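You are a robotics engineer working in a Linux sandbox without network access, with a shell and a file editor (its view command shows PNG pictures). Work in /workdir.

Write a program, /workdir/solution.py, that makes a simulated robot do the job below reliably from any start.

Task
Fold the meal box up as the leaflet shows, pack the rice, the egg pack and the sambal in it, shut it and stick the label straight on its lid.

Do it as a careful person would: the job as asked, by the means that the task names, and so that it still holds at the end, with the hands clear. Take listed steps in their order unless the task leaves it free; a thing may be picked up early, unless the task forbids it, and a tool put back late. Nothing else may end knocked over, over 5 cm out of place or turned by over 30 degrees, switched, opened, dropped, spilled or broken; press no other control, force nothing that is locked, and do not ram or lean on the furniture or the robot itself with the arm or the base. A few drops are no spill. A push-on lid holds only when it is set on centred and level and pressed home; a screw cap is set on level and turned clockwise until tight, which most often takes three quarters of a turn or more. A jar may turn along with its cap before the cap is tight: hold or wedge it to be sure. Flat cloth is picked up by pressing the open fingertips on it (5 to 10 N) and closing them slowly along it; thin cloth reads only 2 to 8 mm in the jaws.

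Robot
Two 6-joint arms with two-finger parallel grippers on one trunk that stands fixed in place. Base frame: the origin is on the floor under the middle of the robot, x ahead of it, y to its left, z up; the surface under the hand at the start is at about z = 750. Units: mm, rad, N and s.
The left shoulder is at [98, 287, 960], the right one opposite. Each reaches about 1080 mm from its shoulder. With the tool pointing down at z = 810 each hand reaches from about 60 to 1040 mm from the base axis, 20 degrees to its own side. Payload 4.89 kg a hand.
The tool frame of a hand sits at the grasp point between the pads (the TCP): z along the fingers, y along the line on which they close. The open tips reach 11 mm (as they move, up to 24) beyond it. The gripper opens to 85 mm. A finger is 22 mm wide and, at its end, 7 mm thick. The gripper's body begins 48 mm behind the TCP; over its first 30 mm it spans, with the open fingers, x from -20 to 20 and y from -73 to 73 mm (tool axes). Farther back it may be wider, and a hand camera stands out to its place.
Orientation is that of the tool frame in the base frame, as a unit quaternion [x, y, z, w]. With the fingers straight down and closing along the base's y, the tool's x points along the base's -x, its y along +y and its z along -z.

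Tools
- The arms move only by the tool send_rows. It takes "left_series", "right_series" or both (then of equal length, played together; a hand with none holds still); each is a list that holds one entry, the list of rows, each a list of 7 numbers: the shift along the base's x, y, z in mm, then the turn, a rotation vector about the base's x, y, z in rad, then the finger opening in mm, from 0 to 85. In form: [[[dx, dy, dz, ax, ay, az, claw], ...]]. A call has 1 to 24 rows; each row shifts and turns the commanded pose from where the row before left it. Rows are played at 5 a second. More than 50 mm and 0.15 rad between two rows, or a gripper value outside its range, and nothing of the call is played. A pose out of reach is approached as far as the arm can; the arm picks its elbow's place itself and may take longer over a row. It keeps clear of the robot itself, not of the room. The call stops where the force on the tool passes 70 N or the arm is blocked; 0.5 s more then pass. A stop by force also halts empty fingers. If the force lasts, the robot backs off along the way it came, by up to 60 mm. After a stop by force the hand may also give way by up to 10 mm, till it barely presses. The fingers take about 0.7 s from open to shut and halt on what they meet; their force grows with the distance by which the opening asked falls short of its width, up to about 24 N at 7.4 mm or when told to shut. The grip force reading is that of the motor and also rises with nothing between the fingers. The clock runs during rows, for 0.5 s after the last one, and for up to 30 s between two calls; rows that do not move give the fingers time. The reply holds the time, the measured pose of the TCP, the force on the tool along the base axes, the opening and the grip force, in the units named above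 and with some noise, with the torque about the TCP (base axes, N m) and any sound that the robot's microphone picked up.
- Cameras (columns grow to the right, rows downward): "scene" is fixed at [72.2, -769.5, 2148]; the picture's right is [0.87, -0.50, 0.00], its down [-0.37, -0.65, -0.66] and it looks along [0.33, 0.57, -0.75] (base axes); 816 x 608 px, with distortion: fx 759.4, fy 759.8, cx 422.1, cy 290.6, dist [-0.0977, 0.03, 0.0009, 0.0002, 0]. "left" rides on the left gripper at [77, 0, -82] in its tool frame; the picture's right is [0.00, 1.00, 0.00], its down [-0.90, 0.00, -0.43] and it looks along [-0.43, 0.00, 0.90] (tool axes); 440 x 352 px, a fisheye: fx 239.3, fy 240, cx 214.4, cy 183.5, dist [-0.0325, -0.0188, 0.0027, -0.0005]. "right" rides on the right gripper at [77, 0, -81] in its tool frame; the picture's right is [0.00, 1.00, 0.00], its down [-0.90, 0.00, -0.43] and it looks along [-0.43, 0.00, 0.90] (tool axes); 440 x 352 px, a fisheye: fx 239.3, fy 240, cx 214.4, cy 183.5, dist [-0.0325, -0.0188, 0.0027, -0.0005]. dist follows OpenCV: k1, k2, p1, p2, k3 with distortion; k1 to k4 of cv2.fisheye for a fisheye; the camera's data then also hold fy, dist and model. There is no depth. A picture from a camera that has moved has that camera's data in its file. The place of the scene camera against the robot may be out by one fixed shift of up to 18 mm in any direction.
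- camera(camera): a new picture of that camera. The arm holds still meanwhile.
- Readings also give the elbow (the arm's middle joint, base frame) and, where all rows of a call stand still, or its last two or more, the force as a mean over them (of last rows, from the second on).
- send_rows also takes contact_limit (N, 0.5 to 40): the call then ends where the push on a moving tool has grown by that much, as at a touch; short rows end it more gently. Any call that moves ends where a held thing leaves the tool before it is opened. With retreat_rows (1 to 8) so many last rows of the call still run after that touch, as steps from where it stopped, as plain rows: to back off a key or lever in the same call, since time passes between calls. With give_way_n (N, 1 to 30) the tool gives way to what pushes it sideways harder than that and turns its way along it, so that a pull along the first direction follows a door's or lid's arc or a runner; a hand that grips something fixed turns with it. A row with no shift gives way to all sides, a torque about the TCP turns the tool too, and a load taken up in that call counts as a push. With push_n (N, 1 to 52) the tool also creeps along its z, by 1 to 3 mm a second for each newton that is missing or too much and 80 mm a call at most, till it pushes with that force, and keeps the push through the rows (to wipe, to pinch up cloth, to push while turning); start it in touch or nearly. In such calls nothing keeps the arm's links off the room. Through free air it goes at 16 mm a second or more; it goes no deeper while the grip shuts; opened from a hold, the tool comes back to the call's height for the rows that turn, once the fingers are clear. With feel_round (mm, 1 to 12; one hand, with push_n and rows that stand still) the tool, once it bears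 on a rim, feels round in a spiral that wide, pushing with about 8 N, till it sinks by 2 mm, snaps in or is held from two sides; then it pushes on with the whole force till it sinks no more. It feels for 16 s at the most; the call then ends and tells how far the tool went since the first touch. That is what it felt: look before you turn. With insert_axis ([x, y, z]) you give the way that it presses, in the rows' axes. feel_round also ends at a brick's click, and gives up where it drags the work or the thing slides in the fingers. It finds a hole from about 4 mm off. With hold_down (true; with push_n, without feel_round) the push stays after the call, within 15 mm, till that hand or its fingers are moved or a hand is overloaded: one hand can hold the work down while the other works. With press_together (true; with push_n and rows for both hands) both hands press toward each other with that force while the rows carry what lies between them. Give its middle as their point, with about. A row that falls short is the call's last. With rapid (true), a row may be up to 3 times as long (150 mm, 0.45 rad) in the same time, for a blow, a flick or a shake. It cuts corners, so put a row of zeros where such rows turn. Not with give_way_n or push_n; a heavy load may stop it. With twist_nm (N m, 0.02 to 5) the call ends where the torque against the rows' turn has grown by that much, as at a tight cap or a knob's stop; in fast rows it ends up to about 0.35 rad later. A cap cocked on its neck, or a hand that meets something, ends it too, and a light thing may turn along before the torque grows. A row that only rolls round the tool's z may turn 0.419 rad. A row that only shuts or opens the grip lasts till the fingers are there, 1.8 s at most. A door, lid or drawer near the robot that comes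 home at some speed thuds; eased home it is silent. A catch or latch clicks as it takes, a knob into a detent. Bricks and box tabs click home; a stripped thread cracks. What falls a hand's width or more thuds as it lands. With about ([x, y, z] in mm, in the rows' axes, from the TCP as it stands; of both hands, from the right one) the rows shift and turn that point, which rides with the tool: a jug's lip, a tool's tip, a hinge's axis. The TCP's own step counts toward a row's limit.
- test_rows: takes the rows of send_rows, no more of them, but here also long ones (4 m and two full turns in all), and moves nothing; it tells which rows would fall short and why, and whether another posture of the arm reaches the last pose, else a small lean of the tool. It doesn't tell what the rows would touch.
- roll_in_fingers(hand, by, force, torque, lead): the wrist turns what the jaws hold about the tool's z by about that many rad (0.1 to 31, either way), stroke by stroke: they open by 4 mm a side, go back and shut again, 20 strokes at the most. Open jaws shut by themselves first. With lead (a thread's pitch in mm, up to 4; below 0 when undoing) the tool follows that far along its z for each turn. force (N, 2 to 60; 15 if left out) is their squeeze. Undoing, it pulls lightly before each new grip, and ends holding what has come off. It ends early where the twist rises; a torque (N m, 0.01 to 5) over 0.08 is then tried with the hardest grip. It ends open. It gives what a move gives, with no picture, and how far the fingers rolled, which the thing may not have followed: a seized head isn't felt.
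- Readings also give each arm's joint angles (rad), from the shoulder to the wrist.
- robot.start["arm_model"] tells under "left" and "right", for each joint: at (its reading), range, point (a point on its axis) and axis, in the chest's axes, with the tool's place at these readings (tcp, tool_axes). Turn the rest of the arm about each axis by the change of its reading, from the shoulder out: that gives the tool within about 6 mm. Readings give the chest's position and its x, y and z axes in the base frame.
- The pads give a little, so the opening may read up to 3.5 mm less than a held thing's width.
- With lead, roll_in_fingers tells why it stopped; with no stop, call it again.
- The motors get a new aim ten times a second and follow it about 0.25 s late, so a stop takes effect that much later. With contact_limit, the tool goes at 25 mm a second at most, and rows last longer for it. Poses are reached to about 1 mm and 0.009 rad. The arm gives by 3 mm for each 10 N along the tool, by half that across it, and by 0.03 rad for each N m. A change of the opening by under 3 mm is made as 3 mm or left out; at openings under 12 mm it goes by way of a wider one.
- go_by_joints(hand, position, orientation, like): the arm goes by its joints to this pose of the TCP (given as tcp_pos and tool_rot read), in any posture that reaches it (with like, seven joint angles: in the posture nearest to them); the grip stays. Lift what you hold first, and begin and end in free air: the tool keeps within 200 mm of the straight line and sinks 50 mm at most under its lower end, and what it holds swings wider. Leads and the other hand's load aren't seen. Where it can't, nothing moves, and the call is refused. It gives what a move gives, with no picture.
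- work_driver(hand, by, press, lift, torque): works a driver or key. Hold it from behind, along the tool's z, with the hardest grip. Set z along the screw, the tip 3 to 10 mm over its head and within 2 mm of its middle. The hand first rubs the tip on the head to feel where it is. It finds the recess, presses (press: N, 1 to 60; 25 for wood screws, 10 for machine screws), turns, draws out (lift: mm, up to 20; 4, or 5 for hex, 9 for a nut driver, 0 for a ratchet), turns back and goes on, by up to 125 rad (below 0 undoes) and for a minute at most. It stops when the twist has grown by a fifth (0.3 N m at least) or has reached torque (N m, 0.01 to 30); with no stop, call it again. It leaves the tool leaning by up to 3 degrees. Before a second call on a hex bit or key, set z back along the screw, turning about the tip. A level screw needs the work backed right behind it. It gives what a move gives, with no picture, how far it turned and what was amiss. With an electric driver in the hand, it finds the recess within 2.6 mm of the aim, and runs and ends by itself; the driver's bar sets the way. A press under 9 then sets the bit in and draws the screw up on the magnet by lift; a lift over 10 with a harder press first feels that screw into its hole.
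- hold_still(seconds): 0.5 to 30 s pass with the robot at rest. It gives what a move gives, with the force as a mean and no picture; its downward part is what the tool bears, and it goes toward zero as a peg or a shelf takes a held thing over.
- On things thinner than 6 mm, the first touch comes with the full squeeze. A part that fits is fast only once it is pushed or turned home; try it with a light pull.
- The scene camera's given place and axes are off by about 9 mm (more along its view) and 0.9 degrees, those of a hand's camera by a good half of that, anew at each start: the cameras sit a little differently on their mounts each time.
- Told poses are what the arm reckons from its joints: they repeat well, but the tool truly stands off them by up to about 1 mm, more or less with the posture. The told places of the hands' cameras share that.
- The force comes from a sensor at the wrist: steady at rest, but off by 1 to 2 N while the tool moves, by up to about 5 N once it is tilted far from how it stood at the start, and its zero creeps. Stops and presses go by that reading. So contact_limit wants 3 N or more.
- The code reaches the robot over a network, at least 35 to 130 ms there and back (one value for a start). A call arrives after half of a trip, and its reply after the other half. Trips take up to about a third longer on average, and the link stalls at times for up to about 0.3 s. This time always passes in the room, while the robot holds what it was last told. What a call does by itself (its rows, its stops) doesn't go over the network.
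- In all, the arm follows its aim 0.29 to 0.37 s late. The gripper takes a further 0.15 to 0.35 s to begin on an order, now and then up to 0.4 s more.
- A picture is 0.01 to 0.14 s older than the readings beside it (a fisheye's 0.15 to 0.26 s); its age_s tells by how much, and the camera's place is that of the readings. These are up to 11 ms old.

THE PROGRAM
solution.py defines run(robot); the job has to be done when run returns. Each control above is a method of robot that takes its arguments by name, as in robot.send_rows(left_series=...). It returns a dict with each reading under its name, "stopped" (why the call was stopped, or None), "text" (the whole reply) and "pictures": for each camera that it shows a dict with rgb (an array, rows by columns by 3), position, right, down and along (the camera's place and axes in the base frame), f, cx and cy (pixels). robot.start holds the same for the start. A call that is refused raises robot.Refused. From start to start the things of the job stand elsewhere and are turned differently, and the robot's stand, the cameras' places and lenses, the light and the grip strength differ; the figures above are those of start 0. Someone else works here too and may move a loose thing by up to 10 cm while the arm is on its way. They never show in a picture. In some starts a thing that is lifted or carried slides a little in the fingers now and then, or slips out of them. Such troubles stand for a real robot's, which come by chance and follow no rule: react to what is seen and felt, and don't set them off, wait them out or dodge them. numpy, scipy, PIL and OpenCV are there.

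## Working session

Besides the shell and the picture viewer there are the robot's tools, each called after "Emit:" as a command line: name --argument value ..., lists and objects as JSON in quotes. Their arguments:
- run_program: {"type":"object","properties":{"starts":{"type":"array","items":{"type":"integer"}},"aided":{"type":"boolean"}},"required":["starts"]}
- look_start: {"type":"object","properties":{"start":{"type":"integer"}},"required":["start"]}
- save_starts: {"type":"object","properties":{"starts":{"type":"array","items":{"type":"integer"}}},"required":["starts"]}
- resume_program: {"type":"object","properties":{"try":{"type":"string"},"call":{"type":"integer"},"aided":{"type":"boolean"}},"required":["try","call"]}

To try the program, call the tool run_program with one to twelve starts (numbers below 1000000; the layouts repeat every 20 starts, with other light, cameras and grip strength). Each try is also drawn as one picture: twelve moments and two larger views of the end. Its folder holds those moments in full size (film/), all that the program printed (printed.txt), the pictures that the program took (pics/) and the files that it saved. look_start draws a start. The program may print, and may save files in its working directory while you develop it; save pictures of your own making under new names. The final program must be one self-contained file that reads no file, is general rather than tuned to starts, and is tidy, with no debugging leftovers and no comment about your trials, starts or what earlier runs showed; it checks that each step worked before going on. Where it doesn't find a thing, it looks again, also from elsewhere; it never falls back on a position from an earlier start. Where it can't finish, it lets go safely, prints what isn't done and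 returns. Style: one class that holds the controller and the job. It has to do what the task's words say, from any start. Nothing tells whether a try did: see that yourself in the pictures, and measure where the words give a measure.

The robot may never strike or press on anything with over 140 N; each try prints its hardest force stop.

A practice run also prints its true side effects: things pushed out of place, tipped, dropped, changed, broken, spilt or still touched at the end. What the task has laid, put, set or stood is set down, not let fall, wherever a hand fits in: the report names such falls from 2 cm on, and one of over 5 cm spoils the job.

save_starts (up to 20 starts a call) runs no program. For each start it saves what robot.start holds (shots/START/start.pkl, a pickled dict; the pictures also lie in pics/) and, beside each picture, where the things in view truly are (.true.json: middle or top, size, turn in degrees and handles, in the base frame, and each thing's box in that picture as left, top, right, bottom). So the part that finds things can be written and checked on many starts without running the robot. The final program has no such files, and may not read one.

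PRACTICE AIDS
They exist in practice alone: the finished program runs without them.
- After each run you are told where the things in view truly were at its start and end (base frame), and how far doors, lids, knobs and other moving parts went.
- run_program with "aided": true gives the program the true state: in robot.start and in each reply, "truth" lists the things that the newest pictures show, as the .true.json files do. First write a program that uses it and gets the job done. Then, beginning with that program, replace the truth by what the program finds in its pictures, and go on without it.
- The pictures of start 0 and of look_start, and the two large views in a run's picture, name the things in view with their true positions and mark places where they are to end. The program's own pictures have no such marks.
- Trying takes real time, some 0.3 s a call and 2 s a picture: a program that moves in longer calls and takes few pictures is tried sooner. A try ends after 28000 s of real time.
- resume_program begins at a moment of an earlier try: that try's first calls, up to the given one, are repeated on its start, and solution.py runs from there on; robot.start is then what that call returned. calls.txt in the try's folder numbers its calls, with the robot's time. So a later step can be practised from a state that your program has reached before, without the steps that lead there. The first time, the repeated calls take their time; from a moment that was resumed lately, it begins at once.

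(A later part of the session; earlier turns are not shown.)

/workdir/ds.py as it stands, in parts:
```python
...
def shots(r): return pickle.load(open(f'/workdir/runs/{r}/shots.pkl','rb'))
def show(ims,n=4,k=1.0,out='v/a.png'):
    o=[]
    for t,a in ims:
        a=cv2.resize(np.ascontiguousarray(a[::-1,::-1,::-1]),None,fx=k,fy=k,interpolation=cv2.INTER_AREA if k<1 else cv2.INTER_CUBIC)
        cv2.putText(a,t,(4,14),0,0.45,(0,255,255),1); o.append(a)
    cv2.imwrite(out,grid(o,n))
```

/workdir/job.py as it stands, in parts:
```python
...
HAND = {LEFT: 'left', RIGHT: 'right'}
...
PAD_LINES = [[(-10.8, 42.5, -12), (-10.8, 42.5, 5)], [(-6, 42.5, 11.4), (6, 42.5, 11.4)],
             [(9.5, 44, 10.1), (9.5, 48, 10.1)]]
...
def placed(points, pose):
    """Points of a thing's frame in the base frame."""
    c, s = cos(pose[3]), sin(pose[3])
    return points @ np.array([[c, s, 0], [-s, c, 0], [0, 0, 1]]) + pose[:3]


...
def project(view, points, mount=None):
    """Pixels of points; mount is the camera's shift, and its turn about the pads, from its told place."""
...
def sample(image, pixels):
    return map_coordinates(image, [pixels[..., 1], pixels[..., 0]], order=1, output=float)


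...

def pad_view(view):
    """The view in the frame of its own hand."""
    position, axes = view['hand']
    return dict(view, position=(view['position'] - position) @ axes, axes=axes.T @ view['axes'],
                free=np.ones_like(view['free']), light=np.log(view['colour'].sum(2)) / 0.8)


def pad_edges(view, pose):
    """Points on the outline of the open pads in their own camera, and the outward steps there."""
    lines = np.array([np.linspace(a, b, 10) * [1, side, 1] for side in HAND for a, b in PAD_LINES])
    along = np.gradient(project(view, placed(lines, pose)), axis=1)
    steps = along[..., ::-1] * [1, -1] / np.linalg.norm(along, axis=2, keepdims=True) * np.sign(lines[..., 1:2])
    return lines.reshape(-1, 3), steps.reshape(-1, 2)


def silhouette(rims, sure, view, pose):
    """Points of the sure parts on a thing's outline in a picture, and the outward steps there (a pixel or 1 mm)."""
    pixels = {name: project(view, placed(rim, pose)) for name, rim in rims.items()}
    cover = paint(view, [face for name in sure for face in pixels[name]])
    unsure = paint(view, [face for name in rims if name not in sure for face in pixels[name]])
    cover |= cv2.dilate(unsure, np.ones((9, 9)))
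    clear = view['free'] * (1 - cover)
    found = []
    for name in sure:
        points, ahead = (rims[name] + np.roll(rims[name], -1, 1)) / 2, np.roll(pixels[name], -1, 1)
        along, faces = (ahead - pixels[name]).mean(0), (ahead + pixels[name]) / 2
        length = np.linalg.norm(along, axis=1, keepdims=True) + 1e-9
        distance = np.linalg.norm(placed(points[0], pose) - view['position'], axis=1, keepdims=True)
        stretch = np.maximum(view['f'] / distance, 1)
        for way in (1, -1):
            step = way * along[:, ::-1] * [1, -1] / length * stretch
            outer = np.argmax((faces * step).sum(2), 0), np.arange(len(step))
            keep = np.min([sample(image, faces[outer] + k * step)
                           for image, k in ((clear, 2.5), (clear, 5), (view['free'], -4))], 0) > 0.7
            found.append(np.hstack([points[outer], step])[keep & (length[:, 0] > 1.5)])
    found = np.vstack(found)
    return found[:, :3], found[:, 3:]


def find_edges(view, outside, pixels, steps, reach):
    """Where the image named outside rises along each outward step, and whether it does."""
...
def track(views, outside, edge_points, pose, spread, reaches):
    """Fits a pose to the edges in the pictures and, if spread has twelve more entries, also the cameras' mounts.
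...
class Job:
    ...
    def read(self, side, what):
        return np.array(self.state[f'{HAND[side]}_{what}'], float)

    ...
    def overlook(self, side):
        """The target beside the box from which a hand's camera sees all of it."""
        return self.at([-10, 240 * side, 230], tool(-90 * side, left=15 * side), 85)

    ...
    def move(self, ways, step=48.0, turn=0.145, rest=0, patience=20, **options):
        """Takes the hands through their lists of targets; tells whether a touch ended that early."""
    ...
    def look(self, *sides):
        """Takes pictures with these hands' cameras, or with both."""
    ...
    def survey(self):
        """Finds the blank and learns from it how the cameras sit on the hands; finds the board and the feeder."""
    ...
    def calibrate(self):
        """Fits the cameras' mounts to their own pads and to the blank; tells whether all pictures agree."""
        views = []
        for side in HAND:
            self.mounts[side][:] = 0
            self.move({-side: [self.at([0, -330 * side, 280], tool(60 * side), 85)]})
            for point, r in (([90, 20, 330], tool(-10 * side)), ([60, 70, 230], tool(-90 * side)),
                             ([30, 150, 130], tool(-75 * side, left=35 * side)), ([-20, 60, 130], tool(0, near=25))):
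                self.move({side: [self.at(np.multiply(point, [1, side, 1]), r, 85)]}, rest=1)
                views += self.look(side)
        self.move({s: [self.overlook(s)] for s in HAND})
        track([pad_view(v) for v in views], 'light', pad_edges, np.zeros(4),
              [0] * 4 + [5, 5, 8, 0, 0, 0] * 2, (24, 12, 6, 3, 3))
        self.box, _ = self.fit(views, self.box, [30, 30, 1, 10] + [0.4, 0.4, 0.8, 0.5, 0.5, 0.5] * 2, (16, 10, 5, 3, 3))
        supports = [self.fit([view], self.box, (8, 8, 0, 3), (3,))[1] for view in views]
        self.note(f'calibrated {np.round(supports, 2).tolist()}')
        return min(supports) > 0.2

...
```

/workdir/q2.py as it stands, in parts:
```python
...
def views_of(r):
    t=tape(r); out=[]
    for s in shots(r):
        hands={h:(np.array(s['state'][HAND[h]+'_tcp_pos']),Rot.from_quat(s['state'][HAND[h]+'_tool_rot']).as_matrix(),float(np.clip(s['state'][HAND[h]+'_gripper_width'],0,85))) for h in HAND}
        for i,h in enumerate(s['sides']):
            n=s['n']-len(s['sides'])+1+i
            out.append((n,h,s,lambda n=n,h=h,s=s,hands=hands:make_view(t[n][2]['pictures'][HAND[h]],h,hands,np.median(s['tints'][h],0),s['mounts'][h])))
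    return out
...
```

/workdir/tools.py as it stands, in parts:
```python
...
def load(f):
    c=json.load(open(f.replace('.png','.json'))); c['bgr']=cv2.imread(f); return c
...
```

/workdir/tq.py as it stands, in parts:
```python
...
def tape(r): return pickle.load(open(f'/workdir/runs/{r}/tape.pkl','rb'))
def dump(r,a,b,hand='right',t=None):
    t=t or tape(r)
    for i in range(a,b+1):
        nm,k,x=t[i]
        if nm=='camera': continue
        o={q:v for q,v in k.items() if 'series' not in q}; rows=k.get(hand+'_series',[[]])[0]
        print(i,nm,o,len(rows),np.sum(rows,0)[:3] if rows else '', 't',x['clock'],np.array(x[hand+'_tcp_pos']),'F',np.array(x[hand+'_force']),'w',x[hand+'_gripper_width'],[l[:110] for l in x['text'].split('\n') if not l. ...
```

```bash
cd /workdir; tail -n 28 job.py; cat tq.py q1.py q2.py q4.py replay.py; ls runs | tail -15; ls runs/072_start317
```

```text
        yield 'lift the front wall', self.lift_front, {'front': 8}
        yield 'fold the front wall', self.fold_front, {'front': 70}
        for side in (RIGHT, LEFT):
            ears = {f'{HAND[side]} {end} ear': 50 for end in ('back', 'front')}
            yield f'fold the {HAND[side]} ears', partial(self.fold_ears, side), ears
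        yield 'stand the walls upright', self.stand_walls, {'front': 79, 'back': 80}
        for side in HAND:
            yield f'lock the {HAND[side]} wall', partial(self.roll_side, side), {HAND[side] + ' outer': 80}
        for name in FOOD:
            yield f'pack the {name}', partial(self.pack, name), {}
        for side in HAND:
            yield f'fold the {HAND[side]} wing', partial(self.fold_wing, side), {HAND[side] + ' wing': 55}
        yield 'fold the tuck flap', self.fold_tuck, {}
        yield 'shut the lid', self.shut_lid, {'lid': 80}
        yield 'stick the label on', self.stick_label, {}

    def work(self):
        steps = list(self.steps())
        while steps and self.ensure(*steps[0]):
            steps.pop(0)
        if steps:
            print('Not done: ' + '; '.join(step[0] for step in steps) + '.')
        else:
            print('The box is packed, shut and labelled.')


def run(robot):
    Job(robot).work()
import pickle,numpy as np,sys
np.set_printoptions(precision=1,suppress=True,linewidth=200)
def tape(r): return pickle.load(open(f'/workdir/runs/{r}/tape.pkl','rb'))
def dump(r,a,b,hand='right',t=None):
    t=t or tape(r)
    for i in range(a,b+1):
        nm,k,x=t[i]
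        if nm=='camera': continue
        o={q:v for q,v in k.items() if 'series' not in q}; rows=k.get(hand+'_series',[[]])[0]
        print(i,nm,o,len(rows),np.sum(rows,0)[:3] if rows else '', 't',x['clock'],np.array(x[hand+'_tcp_pos']),'F',np.array(x[hand+'_force']),'w',x[hand+'_gripper_width'],[l[:110] for l in x['text'].split('\n') if not l.startswith(('left','right','chest','clock','stopped: None','stops so')) and l.strip()])
import sys
from ds import *
from tq import *
r=sys.argv[1]; t=tape(r); ns=[int(x) for x in sys.argv[3:]]
ims=[]
for n in ns:
    k=n
    while t[k][0]!='camera': k+=1
    nm,kw,x=t[k]; ims.append((f'{k} {kw["camera"]}',x['pictures'][kw['camera']]['rgb']))
show(ims,int(sys.argv[2]))
import sys
from ds import *
from tq import *
from job import *
def views_of(r):
    t=tape(r); out=[]
    for s in shots(r):
        hands={h:(np.array(s['state'][HAND[h]+'_tcp_pos']),Rot.from_quat(s['state'][HAND[h]+'_tool_rot']).as_matrix(),float(np.clip(s['state'][HAND[h]+'_gripper_width'],0,85))) for h in HAND}
        for i,h in enumerate(s['sides']):
            n=s['n']-len(s['sides'])+1+i
            out.append((n,h,s,lambda n=n,h=h,s=s,hands=hands:make_view(t[n][2]['pictures'][HAND[h]],h,hands,np.median(s['tints'][h],0),s['mounts'][h])))
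    return out
if __name__=='__main__':
    ims=[]
    for n,h,s,mk in views_of('063_start25'):
        if n in (334,337,344,352,358,360,362):
            v=mk(); c=np.array(s['known']['sambal']['centre']); p=project(v,c+[0,0,9])
            col=v['colour']; w=np.log(col[...,0]/col[...,2])
            ring=[project(v,c+[0,0,9]+r*np.array([[cos(a),sin(a),0] for a in range(0,360,30)])) for r in (19,36)]
            print(n,'in',sample(w,ring[0]).round(2),sample(col[...,2],ring[0]).mean().round(),'\n   out',sample(w,ring[1]).round(2),sample(col[...,2],ring[1]).round())
from q2 import *
import job,time,sys,glob,os
def best(v,mid,allowed):
    for d in (0.9,0.85,0.8,0.75,0.7,0.65,0.62):
        LOOKS['sambal upside down']=('not cream', d, (44, 44), (0, 17), 22, 0.25)
        r=recognise([v],'sambal upside down',mid,330,allowed=allowed)
        if r is not None:
            ep=partial(silhouette, prism(44,44,0,17,22), ['block'])
            return d,round(float(track([v],'not cream',ep,r,[10,10,0,0],(3,))[1]),2)
for run in ('069_start25',):
  for n,h,s,mk in views_of(run):
    if n>=343 and h==LEFT:
        v=mk(); c=np.array(s['known']['sambal']['centre'])
        print(n,best(v,np.array([620,280,s['box'][2]+(0 if n in (372,374,389,391,406,408) and run[2]=='9' else 8)]),lambda p:np.hypot(*(p[:2]-c[:2]))<15),end=';')
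  print()
for d in sorted(glob.glob('runs/063_*')):
    r0=os.path.basename(d); k=0; out=[]
    for n,h,s,mk in views_of(r0):
        if h==LEFT and n>280 and n<400 and 'sambal' in s['known']:
            v=mk(); c=np.array(s['known']['sambal']['centre']); k+=1
            r=best(v,np.array([620,280,s['box'][2]+8]),lambda p:np.hypot(*(p[:2]-c[:2]))>45 and beyond(complex(*p[:2]),s['box'],(HALF_U,HALF_V))>12)
            if r is not None: out.append((n,*r))
    print(r0,k,out)
# python replay.py module RUN...  : makes log.txt and shots.pkl for recorded tries
import sys,os,importlib; sys.path.insert(0,'/workdir')
sys.modules['job']=importlib.import_module(sys.argv[1])
from dev import *
from multiprocessing import Pool
def one(run):
    os.chdir('/workdir/runs/'+run)
    if os.path.exists('log.txt'): os.remove('log.txt')
    ref=pickle.load(open('tape.pkl','rb'))
    class R:
        class Refused(Exception): pass
        start=ref[0][2]; n=0
        def __getattr__(s,nm):
            def f(**k):
                R.n+=1; a,b,c=ref[R.n]; assert a==nm,(R.n,a,nm)
                if 'refused' in c: raise R.Refused(c['refused'])
                return c
            return f
    Tape.save=lambda s:None
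    sys.stdout=open(os.devnull,'w')
    drive(R(),lambda d:d.work()); return run,R.n,len(ref)-1
if __name__=='__main__':
    with Pool(6) as p: print(p.map(one,sys.argv[2:],1))
071_start213
071_start216
071_start219
072_start303
072_start304
072_start305
072_start308
072_start309
072_start311
072_start312
072_start314
072_start315
072_start316
072_start317
072_start318
calls.txt
film
film.png
pics
printed.txt
solution.py
tape.pkl
```

```bash
cd /workdir; OMP_NUM_THREADS=1 timeout 560 python replay.py job_072 072_start317 072_start308 072_start315; cat runs/072_start317/printed.txt; cut -c1-220 runs/072_start317/log.txt | (head -30; echo ...; tail -60)
```

```text
[('072_start317', 583, 583), ('072_start308', 530, 530), ('072_start315', 515, 515)]
Trouble (lift the back wall): the back stands at 0 degrees
Trouble (stick the label on): the label has been moved
Trouble (stick the label on): the label has been moved
Trouble (stick the label on): the label has been moved
Trouble (stick the label on): the label has been moved
Not done: stick the label on.
calibrated [0.94, 0.85, 0.6, 0.89, 0.62, 0.53, 0.18, 0.18] #24 t=35 |l [-12.7 232.2 230.2] F[1 0 0] w85 |r [-20.8 -247.7 230.4] F[0 1 -2] w85 | 
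calibrated [0.92, 0.87, 0.58, 0.98, 0.61, 0.58, 0.24, 0.3] #46 t=71 |l [-8.7 240.9 229.9] F[1 1 0] w85 |r [-18.2 -238.5 230.4] F[0 2 -1] w85 | 
surveyed #56 t=86 <rice None> <rice None> |l [96.8 273.8 319.] F[0 -1 -1] w85 |r [35.5 -343.4 318.4] F[0 0 -1] w85 | 
done find the things #59 t=90 L0.69/1 | at[428.6 28.8 748.9 5.4]
held #64 t=97 L0.36/6 |l [-21.7 -1.2 7.1] F[-1 0 32] w32 |r [236.9 -124. 110.9] F[0 1 0] w0 | 
landed #69 t=103 L0.68/1 |r [215.8 -114.4 4.6] F[0 1 3] w44 | 
edge #80 t=119 |r [205.6 -110.7 4.7] F[10 0 0] w46 | 
lifted #81 t=123 |r [170.4 -109.1 101.2] F[0 1 -1] w44 | 
landed #84 t=128 |r [215.7 -114.8 4.5] F[-1 0 4] w44 | 
edge #96 t=144 |r [208.4 -112.4 4.4] F[1 1 3] w44 | 
lifted #98 t=151 |r [50.9 -111.6 157.2] F[0 1 0] w44 | 
aborted the back stands at 0 degrees #104 t=158 L0.67/9 GB=0/nan |l [-4.4 233.3 229.1] F[1 1 0] w85 |r [-0.8 -245.1 230.1] F[0 2 -1] w85 | 
held #112 t=167 L0.40/9 L0.51/1 |l [-21.6 -1.2 7.2] F[0 1 31] w31 |r [244.5 -124.4 111.2] F[-1 1 -1] w0 | 
landed #117 t=173 L0.61/1 |r [217. -114.5 4.3] F[-1 0 3] w44 | 
edge #129 t=190 |r [205.9 -110.7 4.4] F[9 0 1] w46 | 
lifted #130 t=193 |r [170.4 -109.4 101.] F[2 -1 -1] w44 | 
landed #133 t=199 |r [216. -114.8 4.6] F[-1 -1 3] w44 | 
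edge #145 t=214 |r [208.7 -112.3 4.5] F[2 0 3] w44 | 
lifted #147 t=222 |r [52.4 -111.8 157.3] F[1 1 0] w44 | 
done lift the back wall #153 t=228 L0.71/8 GB=30/nan | 
held #158 t=234 L0.70/4 |l [-0.1 227.3 0.2] F[-3 -2 27] w85 |r [-3. -240.7 229.5] F[0 1 -2] w85 | 
back held #164 t=250 L0.49/1 |r [-4.1 15.4 36.8] F[-1 -4 13] w0 | 
done fold the back wall #171 t=260 L0.65/3 GB=90/nan | 
tuck held #176 t=267 GB=90/nan L0.67/0 |l [-9.3 239.9 230.9] F[1 0 1] w84 |r [79.6 -1.1 215.] F[0 0 0] w3 | 
slid #182 t=275 L0.85/6 |l [-3.5 239.8 230.6] F[1 1 1] w84 |r [-3.6 -239.7 229.7] F[1 1 -1] w85 | at[498.4 38.9 748.9 5.1]
held #187 t=282 L0.41/1 |l [-21.4 -0.5 7.2] F[-3 3 31] w32 |r [-146.4 -122.3 110.] F[0 1 0] w0 | 
landed #192 t=290 L0.36/7 |l [-17.1 -5.7 7.2] F[-2 3 31] w32 |r [-122.7 -30.5 3.9] F[1 0 3] w30 | 
edge #201 t=303 |r [-112.6 -30.6 3.8] F[-12 -3 6] w32 | 
lifted #202 t=308 |l [-16. -5.7 7.1] F[1 3 30] w31 |r [-83.2 -31.7 60.4] F[-8 -3 5] w31 | 
done lift the front wall #209 t=315 L0.97/8 GF=22/nan | 
...
886 L0.83/0 <labe None> | 
end #583 t=895 L0.82/1 |r [-11.7 -240.2 229.7] F[1 0 -2] w85 | 
```

```bash
cd /workdir; tail -32 runs/072_start317/log.txt | cut -c1-240; grep -h calibrated runs/072_*/log.txt | cut -c1-70; python - <<'P'
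from ds import *
import numpy as np
np.set_printoptions(precision=2,suppress=True)
for r in ('072_start317','072_start308','072_start315'):
    s=shots(r)[-1]; print(r,s['mounts'],{k:np.median(v,0) for k,v in s['tints'].items()})
P
cat ds.py; python q1.py 072_start317 4 5 8 10 12 14 17 19 21
```

```text
placed #422 t=669 L0.93/1 |l [23.8 -51.6 16.6] F[1 1 0] w48 | 
packed #424 t=673 |l [-39.8 0. 190.3] F[0 0 0] w85 | 
done pack the egg pack #430 t=677 L0.98/2 L0.94/1 | 
Fsambal #435 t=684 |l [36.1 380.8 88.3] F[-1 0 0] w65 | 
Fsambal #437 t=686 |l [37. 380.7 49.] F[-1 0 0] w65 | 
at sambal #438 t=688 |l [36.9 379.9 18.2] F[-1 -1 0] w65 | 
gripped #439 t=690 |l [36.9 379.9 12.3] F[-1 -1 0] w47 | 
placed #444 t=701 L0.71/1 |l [-27.6 -5.5 14.1] F[0 -1 1] w47 | 
packed #446 t=705 |l [-40.2 0.2 190.] F[0 0 0] w85 | 
done pack the sambal #452 t=709 L0.92/2 L0.93/2 | 
held #458 t=718 L0.86/3 |l [-11.1 237.7 230.6] F[0 1 0] w85 |r [65.2 0.2 218.7] F[-1 0 8] w3 | 
wing #462 t=725 L0.86/4 |l [31. 56.1 135.4] F[2 5 0] w0 |r [62.1 -1.4 218.7] F[0 0 8] w3 | 
done fold the left wing #469 t=737 L0.96/5 GLwing=88/nan | 
held #475 t=746 L0.84/2 |l [64.4 0.6 219.] F[-1 -1 7] w3 |r [-1.6 -236.4 230.2] F[0 1 -1] w85 | 
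wing #479 t=753 L0.95/2 |r [33.2 -57.8 134.8] F[2 -1 -2] w0 | 
done fold the right wing #486 t=766 L0.93/1 GRwing=90/nan | 
held #491 t=772 L0.72/3 |l [-8.5 238.4 230.4] F[1 1 0] w85 |r [2.1 -103.1 73.5] F[-2 0 21] w42 | 
held #499 t=782 L0.36/3 L0.47/3 |l [64.3 -0.2 219.7] F[-1 0 8] w3 |r [2.6 -105.8 73.5] F[-1 0 20] w42 | 
tuck #502 t=786 L0.38/1 |l [46.1 0. 195.9] F[1 2 12] w3 | 
done fold the tuck flap #510 t=799 L0.92/4 | 
held #515 t=805 L0.68/3 |l [-9.4 242.3 229.7] F[1 1 0] w85 |r [0.2 -102.7 74.1] F[-2 0 20] w42 | 
lid #521 t=812 L0.37/2 L0.37/4 |l [24.8 15. 193.2] F[-1 -1 3] w50 | 
lid #522 t=813 |l [33.4 15. 164.7] F[-2 -2 4] w44 | 
lid #523 t=816 |l [-28.5 14.6 96.4] F[-1 0 4] w45 | 
lid #525 t=818 |l [-55.8 15. 75.8] F[-1 0 2] w41 | 
lid pressed #526 t=821 |l [-53.7 14.8 70.6] F[1 0 10] w42 | 
done shut the lid #531 t=826 L0.86/2 Glid=90/nan | 
aborted the label has been moved #537 t=834 <labe None> |l [-7.4 241. 229.6] F[0 1 0] w85 |r [114. -354.9 134.2] F[0 1 1] w85 | 
aborted the label has been moved #550 t=852 L0.81/1 <labe None> |l [-10.9 240.8 230.4] F[0 0 0] w85 | 
aborted the label has been moved #563 t=869 L0.82/0 <labe None> | 
aborted the label has been moved #576 t=886 L0.83/0 <labe None> | 
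end #583 t=895 L0.82/1 |r [-11.7 -240.2 229.7] F[1 0 -2] w85 | 
calibrated [1.0, 1.0, 1.0, 0.98, 1.0, 0.98, 0.99, 0.93] #24 t=33 |l [-
calibrated [0.97, 0.94, 0.68, 0.93, 1.0, 0.97, 0.93, 0.69] #24 t=34 |l
calibrated [0.94, 0.85, 0.6, 0.89, 0.62, 0.53, 0.18, 0.18] #24 t=35 |l
calibrated [0.92, 0.87, 0.58, 0.98, 0.61, 0.58, 0.24, 0.3] #46 t=71 |l
072_start317 {1: array([ 6.3 , -0.32, -2.47,  0.17,  0.09,  0.31]), -1: array([ 3.92,  6.09, 13.85, -0.04,  1.64,  0.23])} {1: array([1.05, 1.  , 0.95], dtype=float32), -1: array([1.01, 1.  , 0.99], dtype=float32)}
072_start308 {1: array([-1.73,  4.49, -0.73, -0.29,  0.  , -0.28]), -1: array([-3.29,  1.6 ,  5.71, -0.03, -0.43,  0.1 ])} {1: array([1.03, 1.02, 0.94], dtype=float32), -1: array([1.  , 1.03, 0.96], dtype=float32)}
072_start315 {1: array([ 0.53, -2.41, -4.47, -0.19,  0.12,  0.29]), -1: array([-6.37, -2.21,  1.57,  0.59,  0.38, -0.34])} {1: array([1.07, 1.01, 0.92], dtype=float32), -1: array([1.06, 1.03, 0.92], dtype=float32)}
import pickle,numpy as np,cv2,glob
from tools import grid
np.set_printoptions(precision=1,suppress=True,linewidth=200)
def shots(r): return pickle.load(open(f'/workdir/runs/{r}/shots.pkl','rb'))
def show(ims,n=4,k=1.0,out='v/a.png'):
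    o=[]
    for t,a in ims:
        a=cv2.resize(np.ascontiguousarray(a[::-1,::-1,::-1]),None,fx=k,fy=k,interpolation=cv2.INTER_AREA if k<1 else cv2.INTER_CUBIC)
        cv2.putText(a,t,(4,14),0,0.45,(0,255,255),1); o.append(a)
    cv2.imwrite(out,grid(o,n))
```

View /workdir/v/a.png

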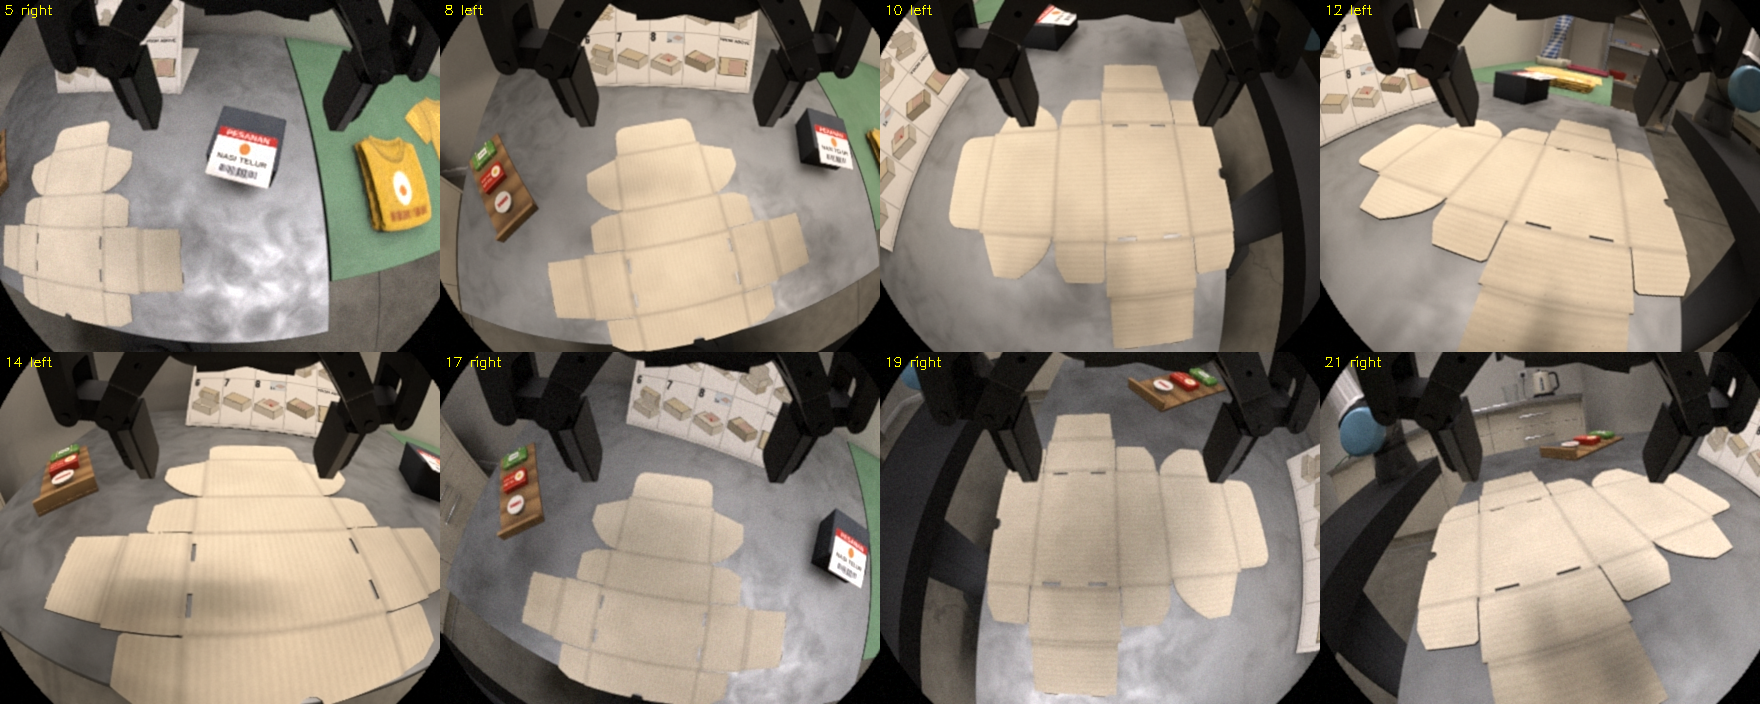

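```bash
cd /workdir; cat > q5.py <<'P'
from q2 import *
import sys
np.set_printoptions(precision=2,suppress=True)
r=sys.argv[1]
V=[(n,h,mk()) for n,h,s,mk in views_of(r) if 7<=n<=23]
M={h:np.zeros(6) for h in HAND}
for n,h,v in V: v['mount']=M[h]
pv=[pad_view(v) for n,h,v in V]
ims=[]
def draw(v,t):
    a=cv2.resize((np.clip(v['rgb']/255.,0,1)**0.5*255).astype(np.uint8),None,fx=2,fy=2,interpolation=cv2.INTER_CUBIC)
    pts,st=pad_edges(v,np.zeros(4)); px=project(v,pts); e,seen=find_edges(v,'light',px,st,3)
    for p,s in zip(px,seen): cv2.circle(a,tuple(np.int32((p+.5)*2)),1,(0,255,0) if s else (255,0,0),-1)
    return (t,a[380:700,150:750])
for i in (4,): ims.append(draw(pv[i],'before'))
print(track(pv,'light',pad_edges,np.zeros(4),[0]*4+[5,5,8,0,0,0]*2,(24,12,6,3,3)),M)
for i in (0,4,5,6,7): ims.append(draw(pv[i],str(V[i][:2])))
show(ims,3)
P
python q5.py 072_start317
```

```text
(array([0., 0., 0., 0.]), np.float64(0.2363276829354516), np.float64(0.0)) {1: array([ 6.24, -0.18, -2.93,  0.  ,  0.  ,  0.  ]), -1: array([ 3.97,  6.15, 17.47,  0.  ,  0.  ,  0.  ])}
```

View /workdir/v/a.png

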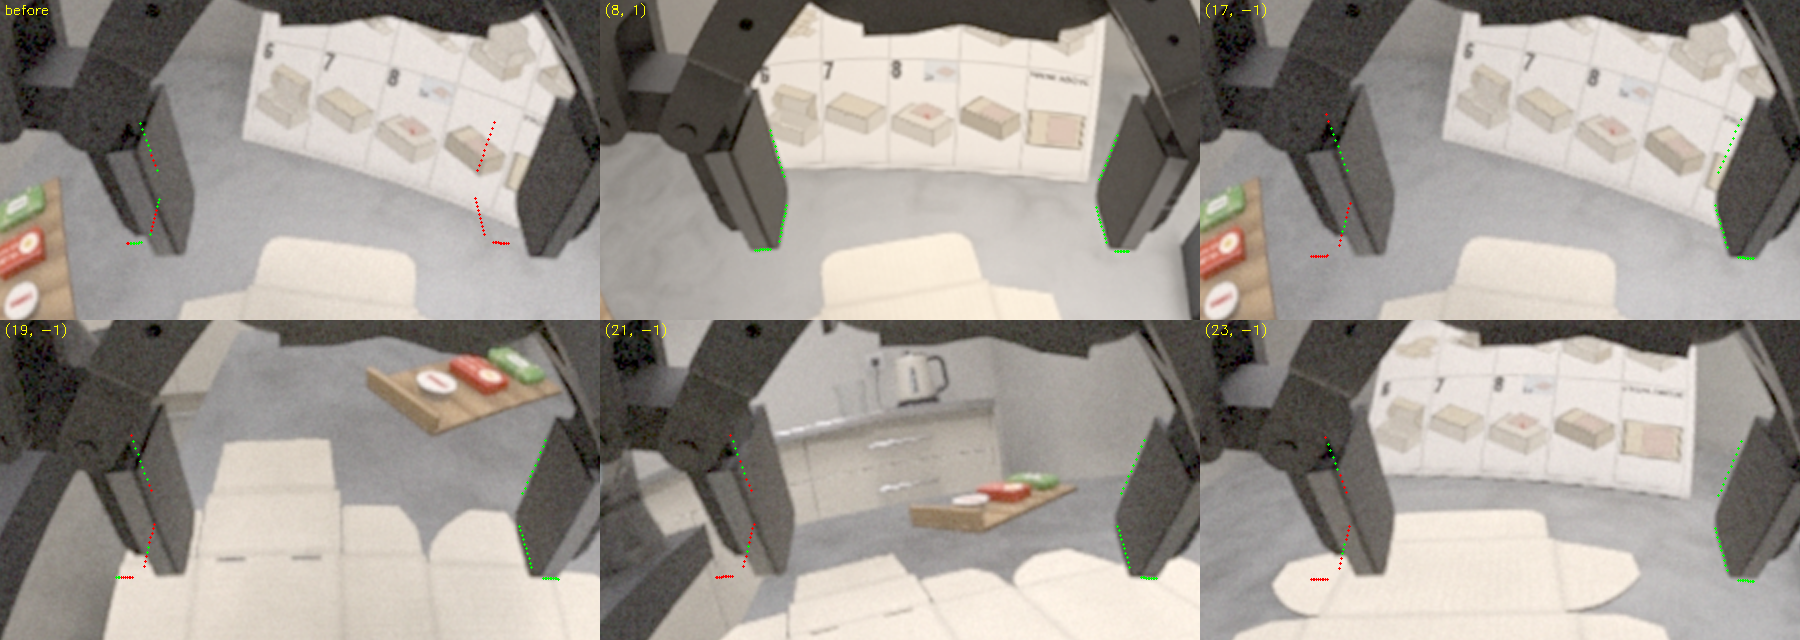

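```bash
cd /workdir; python - <<'P'
s=open('job.py').read()
a=s.index("def pad_view(view):"); b=s.index("def silhouette(")
s=s[:a]+'''def pad_edges(view, pose):
    """Points on the outline of the open pads in their own camera, and the outward steps there."""
    lines = np.array([np.linspace(a, b, 10) * [1, side, 1] for side in HAND for a, b in PAD_LINES])
    along = np.gradient(project(view, placed(lines, pose)), axis=1)
    steps = along[..., ::-1] * [1, -1] / np.linalg.norm(along, axis=2, keepdims=True) * np.sign(lines[..., 1:2])
    return lines.reshape(-1, 3), steps.reshape(-1, 2)


def fit_pads(views):
    """Shifts a camera's mount so that the open pads lie where its pictures show them."""
    position, axes = views[0]['hand']
    views = [dict(view, position=(views[0]['position'] - position) @ axes, axes=axes.T @ views[0]['axes'],
                  free=np.ones_like(view['free']), light=np.log(view['colour'].sum(2)) / 0.8) for view in views]
    view, brightest = views[0], np.minimum(np.max([view['colour'].mean(2) for view in views], 0), 110)
    points, steps = pad_edges(view, np.zeros(4))
    shifts = np.mgrid[-18:19, -18:19, -24:25:2].reshape(3, -1).T
    pixels = project(view, points - (shifts @ view['axes'].T)[:, None], np.zeros(6))
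    rise = sum(np.sign(k) * sample(brightest, pixels + k * steps) for k in (-4, -1.5, 1.5, 4))
    view['mount'][:] = np.pad(shifts[np.argmax(rise.sum(1))], (0, 3))
    track(views, 'light', pad_edges, np.zeros(4), [0] * 4 + [5, 5, 8, 0, 0, 0] * 2, (6, 3, 3))


'''+s[b:]
s=s.replace('''            self.mounts[side][:] = 0
''','')
s=s.replace('''                views += self.look(side)
        self.move({s: [self.overlook(s)] for s in HAND})
        track([pad_view(v) for v in views], 'light', pad_edges, np.zeros(4),
              [0] * 4 + [5, 5, 8, 0, 0, 0] * 2, (24, 12, 6, 3, 3))
''','''                views += self.look(side)
            fit_pads(views[-4:])
        self.move({s: [self.overlook(s)] for s in HAND})
''')
open('job.py','w').write(s)
P
cat > q6.py <<'P'
import sys,glob,os,pickle,time
import numpy as np
import job,job_072
from multiprocessing import Pool
np.set_printoptions(precision=1,suppress=True,linewidth=200)
class Stop(Exception): pass
def one(run):
    ref=pickle.load(open(f'runs/{run}/tape.pkl','rb'))[:30]
    out=[]
    for mod in (job_072,job):
        class R:
            class Refused(Exception): pass
            start=ref[0][2]; n=0
            def __getattr__(s,nm):
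                def f(**k):
                    R.n+=1; a,b,c=ref[R.n]; assert a==nm,(R.n,a,nm); return c
                return f
        class J(mod.Job):
            def note(s,t):
                if t.startswith('calib'): s.t=t; raise Stop
        j=J(R()); t=time.process_time()
        try: j.survey()
        except Stop: pass
        except Exception as e: return run+' '+repr(e)
        out.append((np.r_[j.mounts[1],j.mounts[-1]],eval(j.t[11:]),j.box,time.process_time()-t))
    (m0,s0,b0,t0),(m1,s1,b1,t1)=out
    return f'{run} {m1[:3]} {m1[6:9]} d={np.abs(m1-m0).max():.1f} sup {min(s0)}->{min(s1)} z{b1[2]:.1f} t{t0:.0f}/{t1:.0f}'
if __name__=='__main__':
    runs=[os.path.basename(d) for p in sys.argv[1:] for d in sorted(glob.glob('runs/'+p)) if os.path.exists(d+'/tape.pkl')]
    with Pool(6) as p: print('\n'.join(p.map(one,runs,1)))
P
OMP_NUM_THREADS=1 timeout 550 python q6.py '063_*' '071_*' '072_*'
```

```text
063_start21 [ 0.8 -0.1  7.1] [ 2.  -2.   7.7] d=0.3 sup 0.56->0.56 z750.6 t3/5
063_start24 [ 3.   4.8 -8.9] [-5.3  4.5 10. ] d=0.8 sup 0.74->0.74 z750.9 t3/5
063_start25 [ 2.2 -6.9  3.2] [3.7 1.7 2.9] d=0.5 sup 0.96->0.96 z750.8 t3/5
063_start28 [ 3.1 -1.2 -1. ] [ 4.7 -5.4  1.9] d=0.6 sup 0.93->0.93 z750.8 t3/5
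063_start32 [ 4.2 -1.6  3.1] [-0.2 -5.2 -3.3] d=0.2 sup 0.71->0.71 z750.3 t3/5
063_start34 [  1.3  -0.2 -12. ] [-3.1 -4.5  6. ] d=0.7 sup 0.95->0.96 z750.9 t3/5
063_start35 [ -0.2  -7.5 -13.3] [-1.6  0.   3.5] d=0.5 sup 0.95->0.95 z750.4 t4/5
063_start37 [5.8 3.4 3.5] [-7.2 -2.5 -5.4] d=0.8 sup 0.6->0.6 z750.9 t3/5
063_start42 [ 4.3  2.  12.8] [-3.8 -5.4 10.2] d=0.9 sup 0.55->0.55 z750.3 t4/5
063_start43 [-3.9 -5.9  4. ] [-0.3  2.8  5.3] d=0.3 sup 0.96->0.96 z750.1 t3/5
063_start47 [ 6.8  1.8 -2.5] [-4.2 -0.1 -0.1] d=0.7 sup 0.52->0.52 z750.9 t4/5
063_start58 [-2.  -1.9 -6.7] [-1.   3.5  9.6] d=1.2 sup 0.95->0.87 z751.0 t4/5
071_start200 [1.5 1.  5. ] [3.4 0.  7.3] d=0.5 sup 0.96->0.96 z750.6 t3/5
071_start201 [0.5 3.3 3. ] [ 0.2 -1.3  1. ] d=0.3 sup 0.56->0.56 z751.0 t3/5
071_start202 [ 3.9 -8.6 -0.1] [-2.2 -0.1  0.4] d=0.8 sup 0.56->0.56 z750.8 t3/5
071_start203 [-4.6  4.  -4.2] [-2.9 -6.2 -1.8] d=0.2 sup 0.98->0.96 z751.0 t3/5
071_start206 [-5.7  0.1  3.7] [1.5 2.6 2.6] d=0.6 sup 0.95->0.97 z750.6 t3/5
071_start207 [ 1.4 -2.4  3.9] [2.4 2.2 4.7] d=0.3 sup 0.54->0.54 z750.8 t3/5
071_start209 [ 1.7 -3.3 -8.4] [-0.   1.9  0.9] d=0.5 sup 0.9->0.61 z750.8 t3/5
071_start210 [  0.8   5.5 -10.1] [5.2 2.5 8.2] d=0.5 sup 0.52->0.5 z750.4 t3/5
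071_start211 [ 1.5 -2.3  2.5] [ 0.5  0.4 -3.8] d=0.2 sup 0.96->0.96 z751.0 t3/5
071_start213 [ 1.7 -3.  -0.8] [5.4 0.2 9.3] d=0.2 sup 0.4->0.39 z750.8 t3/5
071_start216 [1.9 4.3 3.7] [ 2.1 -2.6 -5.3] d=0.3 sup 0.99->0.99 z750.6 t3/5
071_start219 [  1.6   6.7 -10.1] [ 1.8 -2.1  1.9] d=0.4 sup 0.68->0.68 z750.7 t3/5
072_start303 [ 2.5 -2.9  5.9] [ 0.6 -3.2  0. ] d=0.5 sup 0.37->0.37 z750.4 t4/5
072_start304 [ 4.9 -1.9 -2. ] [ 3.6 -1.1  6.1] d=0.7 sup 0.75->0.75 z751.1 t4/5
072_start305 [ 0.8  3.1 -1.7] [-0.2  4.6  0.4] d=0.4 sup 0.96->0.96 z750.6 t4/5
072_start308 [-1.8  4.4 -0.8] [-3.   1.4  5.7] d=0.3 sup 0.93->0.94 z750.9 t4/5
072_start309 [-2.2  3.1 -2.1] [ 4.   2.  -2.8] d=0.4 sup 0.95->0.95 z750.9 t4/5
072_start311 [-2.4 -2.5 -2.6] [ -0.6  -0.3 -13.5] d=0.2 sup 0.98->0.98 z750.8 t4/5
072_start312 [-1.3 -3.2 -3.3] [-1.8  3.5 13.6] d=0.5 sup 0.7->0.7 z751.1 t4/5
072_start314 [  4.    6.7 -12.6] [-3.4  4.2 11.5] d=0.7 sup 0.96->0.98 z751.1 t4/5
072_start315 [ 0.1 -1.8 -4.2] [-7.2 -2.2  1.6] d=0.8 sup 0.68->0.64 z750.6 t4/5
072_start316 [ 1.5  0.4 -3.2] [-1.5 -1.1  6.5] d=0.4 sup 0.96->0.96 z750.5 t4/5
072_start317 [ 6.5 -0.2 -3. ] [10.7  3.6  2.7] d=12.1 sup 0.18->0.59 z750.6 t4/5
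072_start318 [-2.9  4.8  3.6] [-2.2  3.6  7.2] d=0.6 sup 0.94->0.95 z750.6 t4/5
```

```bash
cd /workdir; grep -n -B8 -A8 "aborted" runs/072_start308/log.txt | cut -c1-230; echo; grep -n -B10 -A10 "aborted" runs/072_start315/log.txt | cut -c1-230
```

```text
13-back held #89 t=133 L1.00/1 |l [-4.4 -13.5 37.1] F[-1 5 12] w0 | 
14-done fold the back wall #96 t=143 L0.99/2 GB=92/nan | 
15-tuck held #101 t=149 GB=92/nan L0.92/1 |l [-10. 238.8 229.3] F[0 -1 -1] w85 |r [79. -0.2 214.8] F[0 0 0] w3 | 
16-slid #107 t=156 L0.85/2 |l [-7.2 240.6 229.7] F[1 -1 -1] w85 |r [-9.1 -239.4 230.1] F[1 1 0] w85 | at[498.4 49.6 751. -9.8]
17-held #112 t=163 L0.73/3 |l [-22.2 1. 8.3] F[-4 -2 28] w23 |r [-147.1 -119.2 110.5] F[0 0 0] w0 | 
18-landed #117 t=170 L0.82/1 |l [-20.8 0.1 6.7] F[-4 -1 32] w33 |r [-124.1 -30.6 4.4] F[0 -1 4] w30 | 
19-edge #126 t=184 |r [-116.4 -30.3 4.4] F[-13 -1 6] w32 | 
20- >> #127 ['stopped in row 3 (left hand): the force on the tool passed its limit at 70 N (the readings are from after the stop)']
21:aborted stopped in row 3 (left hand): the force on the tool passed its limit at 70 N (the readings are from after the stop); the commanded pose is now the measured one #127 t=185 |l [-19.4 1.1 8.2] F[0 1 3] w29 |r [-115.1 -31.1
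22:aborted the front stands at 0 degrees #134 t=199 L0.95/5 GF=0/nan |l [-11.4 238.3 228.6] F[0 -1 -2] w85 |r [-17.7 -241.1 229.6] F[0 1 0] w85 | 
23-held #139 t=206 L0.94/2 |l [-21.9 0.4 7.7] F[-5 -2 32] w31 |r [-146.7 -119.5 110.1] F[0 0 0] w0 | 
24-landed #144 t=212 L0.91/2 |r [-123.8 -29.1 4.4] F[0 -1 4] w30 | 
25-edge #155 t=228 |l [-19.5 0.9 7.6] F[-2 0 30] w31 |r [-115.4 -29.2 4.2] F[-13 -1 6] w32 | 
26-lifted #156 t=233 |r [-85.9 -29.4 61.3] F[-9 -3 6] w31 | 
27-done lift the front wall #163 t=242 L0.91/4 GF=20/nan | 
28-held #168 t=248 L1.00/1 |l [0.8 228.2 1.] F[-2 -2 27] w83 |r [-14.8 -241.9 230.1] F[0 1 0] w85 | 
29-front held #173 t=260 L1.00/1 |r [-16. 50.8 29.2] F[-2 -1 15] w0 | 
30-done fold the front wall #180 t=270 L0.99/5 GF=85/nan | 

54-slid #278 t=431 L0.98/10 |l [-18.5 240. 228.9] F[-2 -2 0] w85 |r [-21.5 -238.7 228.5] F[0 -1 0] w85 | at[530.7 20.5 750.4 0.3]
55-held #283 t=439 L0.71/1 |l [-3.2 28.2 4.2] F[-7 1 27] w0 |r [0.1 -262.3 131.3] F[0 -1 0] w0 | 
56-landed #288 t=445 L0.73/0 |r [-0.3 -262.2 -0.4] F[1 0 5] w0 | 
57-edge #297 t=458 |r [-0.2 -254. -0.5] F[-3 -14 6] w0 | 
58-side lift #298 t=461 |r [0.1 -216.2 63.6] F[0 -5 6] w0 | 
59-rolled over #302 t=468 GRin=20/nan |r [0.1 -153.2 19.7] F[0 -5 2] w50 | 
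60-raised #303 t=472 |r [1. -75.9 46.7] F[1 -3 1] w48 | 
61-down #306 t=478 |l [-33.3 177.8 155.2] F[-1 0 0] w0 |r [2. -95.5 16.6] F[0 -3 14] w9 | 
62- >> #313 ['heard: click, click']
63-pressed #317 t=497 |r [3.7 -94.4 7.6] F[-2 1 6] w9 | 
64:aborted a pose is out of reach #318 t=499 |r [3.2 -94.1 32.5] F[0 1 -1] w50 | 
65-done lock the right wall #325 t=510 L0.95/4 GRout=90/nan | 
66-Frice #330 t=518 |l [220.8 380.2 88.2] F[1 1 0] w68 |r [-12.4 -240.6 229.5] F[0 -1 0] w85 | 
67-Frice #332 t=520 |l [218.7 379. 48.5] F[0 1 0] w68 | 
68-at rice #333 t=522 |l [218.3 378.1 19.1] F[0 1 1] w68 | 
69-gripped #334 t=524 |l [219. 380.2 12.9] F[-1 1 4] w48 | 
70-placed #339 t=535 L0.67/1 |l [18.6 52.3 16.6] F[-1 -1 0] w48 | 
71-packed #341 t=540 |l [-39.8 0.6 190.2] F[0 -1 1] w85 | 
72-done pack the rice #347 t=544 L0.92/2 L0.92/1 | 
73-Fegg pack #352 t=552 |l [137.6 393.3 88.1] F[1 0 0] w66 |r [-8.9 -240.3 229.4] F[0 -1 0] w85 | 
74-Fegg pack #354 t=558 |l [137.8 396.6 49.1] F[-1 -1 2] w66 | 
```

```bash
cd /workdir; python - <<'P'
from tq import *
t=tape('072_start308'); dump(0,107,128,'left',t); print(); print(t[127][2]['text'])
t=tape('072_start315'); dump(0,304,319,'right',t); print(t[318][2]['text'])
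P
```

```text
108 send_rows {} 5 [ -41.8 -157.  -110.3] t 158.0 [489.7 134.9 880.2] F [-0.7 -0.4 -0.9] w 30.0 []
111 send_rows {} 3 [ -11.6  -71.2 -100. ] t 159.6 [478.4  63.6 780.6] F [ 0.1 -0.6 -0.7] w 30.0 []
112 send_rows {'push_n': 32, 'insert_axis': [0.0, 0.0, -1.0], 'hold_down': True} 8 [0. 0. 0.] t 162.6 [478.9  64.1 778.6] F [-3.9 -1.2 27.7] w 23.1 []
115 send_rows {} 0  t 165.3 [479.4  63.7 777.5] F [-3.8  1.  32.4] w 30.7 []
116 send_rows {'contact_limit': 3} 0  t 167.4 [479.4  63.8 777.5] F [-4.6  0.2 31.9] w 31.4 ['stopped in row 8 (right hand): the force on the tool changed by as much as was asked; the commanded pose now l']
117 send_rows {'push_n': 4, 'insert_axis': [0.0, 0.0, -0.9999999999999999]} 0  t 170.0 [479.4  63.4 777.1] F [-3.8 -0.1 31.7] w 32.7 []
118 send_rows {} 0  t 172.4 [479.6  63.8 777.4] F [-4.2  0.5 31.8] w 30.7 []
119 send_rows {} 0  t 174.0 [479.5  63.7 777.3] F [-5.6 -1.3 32.6] w 31.4 []
120 send_rows {} 0  t 175.5 [479.6  63.7 777.4] F [-5.3 -0.9 32.4] w 31.4 []
121 send_rows {} 0  t 177.0 [479.6  63.7 777.4] F [-5.4 -1.1 32.5] w 31.4 []
122 send_rows {} 0  t 178.5 [479.6  63.7 777.4] F [-4.9 -1.  32.3] w 31.4 []
123 send_rows {} 0  t 179.8 [479.6  63.7 777.4] F [-4.7 -1.  32.1] w 31.4 []
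124 send_rows {} 0  t 181.1 [479.6  63.7 777.4] F [-4.7 -1.1 32.1] w 31.4 []
125 send_rows {} 0  t 182.4 [479.7  63.7 777.4] F [-4.5 -1.  32.2] w 31.4 []
126 send_rows {} 0  t 183.7 [479.7  63.7 777.4] F [-4.1 -1.2 31.9] w 31.4 []
127 send_rows {} 0  t 184.7 [480.8  64.2 778.5] F [0.3 1.2 3.4] w 29.0 ['stopped in row 3 (left hand): the force on the tool passed its limit at 70 N (the readings are from after the ']
128 send_rows {} 6 [ 4.9 30.1 61.7] t 187.0 [485.   93.6 838.5] F [ 0.2 -1.2 -0.9] w 29.0 []

clock: 184.7
left_tcp_pos: [480.8, 64.2, 778.5]
left_tool_rot: [0.741, 0.618, -0.199, 0.173]
left_force: [0.3, 1.2, 3.4]
left_wrist_torque: [0.01, 0.02, -0.03]
left_gripper_width: 29.0
left_gripper_force: 0.0
left_joint angles: [0.216, 0.499, 0.0, 2.175, 2.705, 1.037, -1.525]
left_elbow: [257.0, 369.0, 1332.8]
right_tcp_pos: [373.8, 38.2, 777.4]
right_tool_rot: [-0.641, 0.759, -0.087, 0.072]
right_force: [-0.1, -0.4, 0.0]
right_wrist_torque: [0.06, -0.03, 0.05]
right_gripper_width: 30.0
right_gripper_force: 0.0
right_joint angles: [0.812, 0.511, 0.0, 2.061, 2.697, 1.761, -0.604]
right_elbow: [198.1, -264.9, 1331.0]
right joints allow a turn about the tool's z of: [3.665, -2.443]
chest position: [0.1, 0.2, 960.0]
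chest axes: [[1.0, -0.0001, 0.0001], [0.0001, 1.0, -0.0001], [-0.0001, 0.0001, 1.0]]
stops so far: 1, the hardest at 70 N
stopped in row 3 (left hand): the force on the tool passed its limit at 70 N (the readings are from after the stop); the commanded pose is now the measured one
304 send_rows {} 0  t 473.5 [525.8 -54.7 816.5] F [0.8 0.6 1.3] w 47.2 []
305 send_rows {} 0  t 475.2 [525.7 -54.5 816.3] F [0.4 0.2 0.3] w 47.2 []
306 send_rows {} 12 [ -0.6 -19.3 -31.2] t 478.3 [525.9 -74.8 790. ] F [ 0.5 -2.9 13.8] w 9.4 []
307 send_rows {} 10 [  0.    0.  -10.8] t 481.0 [525.7 -74.7 789.6] F [-5.9 -7.  36.8] w 9.4 []
308 send_rows {} 6 [ 0.   0.  -4.9] t 483.6 [526.1 -74.4 787.2] F [-6.4 -7.7 41.5] w 9.4 []
309 send_rows {} 5 [ 0.   0.  -3.7] t 485.3 [526.2 -74.3 787. ] F [-8.4 -8.8 50.2] w 9.4 []
310 send_rows {} 3 [ 0.   0.  -1.5] t 486.6 [526.2 -74.3 786.3] F [-8.7 -6.1 51.8] w 9.4 []
311 send_rows {} 3 [ 0.   0.  -1.1] t 487.9 [526.7 -74.2 784.9] F [-8.  -6.4 51.6] w 9.4 []
312 send_rows {} 3 [ 0.   0.  -1.1] t 489.3 [526.7 -74.2 784.5] F [-6.  -5.7 52.6] w 9.4 []
313 send_rows {} 4 [ 0.   0.  -2.9] t 490.8 [526.7 -74.  783. ] F [-6.4 -6.1 58.3] w 9.4 ['heard: click, click']
314 send_rows {} 3 [ 0.   0.  -1.5] t 492.1 [526.9 -74.1 782.4] F [-5.9 -6.3 59. ] w 9.4 []
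315 send_rows {} 3 [ 0.   0.  -1.3] t 493.4 [527.  -74.1 781.9] F [-7.1 -5.7 57.7] w 9.4 []
316 send_rows {} 4 [ 0.   0.  -1.6] t 494.9 [527.2 -73.9 781.6] F [-3.7 -7.5 69.3] w 9.4 []
317 hold_still {'seconds': 1} 0  t 497.0 [527.7 -73.7 781. ] F [-1.6  0.9  5.7] w 9.4 ['stopped (right hand): the force on the tool passed its limit at 70 N (the readings are from after the stop); t']
318 send_rows {} 2 [ 0.  0. 22.] t 498.8 [528.  -73.5 802.8] F [ 0.2  1.  -0.9] w 49.5 []
319 send_rows {} 0  t 500.7 [528.  -73.5 802.7] F [ 0.2  1.2 -0.9] w 49.5 []
clock: 498.8
left_tcp_pos: [493.5, 201.7, 928.9]
left_tool_rot: [0.383, 0.92, -0.047, 0.069]
left_force: [-1.5, -1.1, 1.1]
left_wrist_torque: [0.15, -0.21, 0.05]
left_gripper_width: 0.0
left_gripper_force: 20.7
left_joint angles: [0.12, 0.03, 0.0, 2.162, 2.302, 1.443, -0.663]
left_elbow: [71.9, 412.0, 1385.1]
right_tcp_pos: [528.0, -73.5, 802.8]
right_tool_rot: [-0.002, 0.991, -0.002, 0.133]
right_force: [0.2, 1.0, -0.9]
right_wrist_torque: [-0.08, -0.01, -0.03]
right_gripper_width: 49.5
right_gripper_force: 0.2
right_joint angles: [0.456, 0.483, 0.0, 2.059, 2.782, 1.689, 0.438]
right_elbow: [233.8, -327.1, 1335.9]
right joints allow a turn about the tool's z of: [2.618, -3.491]
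chest position: [-0.0, 0.0, 960.0]
chest axes: [[1.0, 0.0, 0.0], [0.0, 1.0, 0.0], [0.0, 0.0, 1.0]]
stops so far: 1, the hardest at 70 N
```

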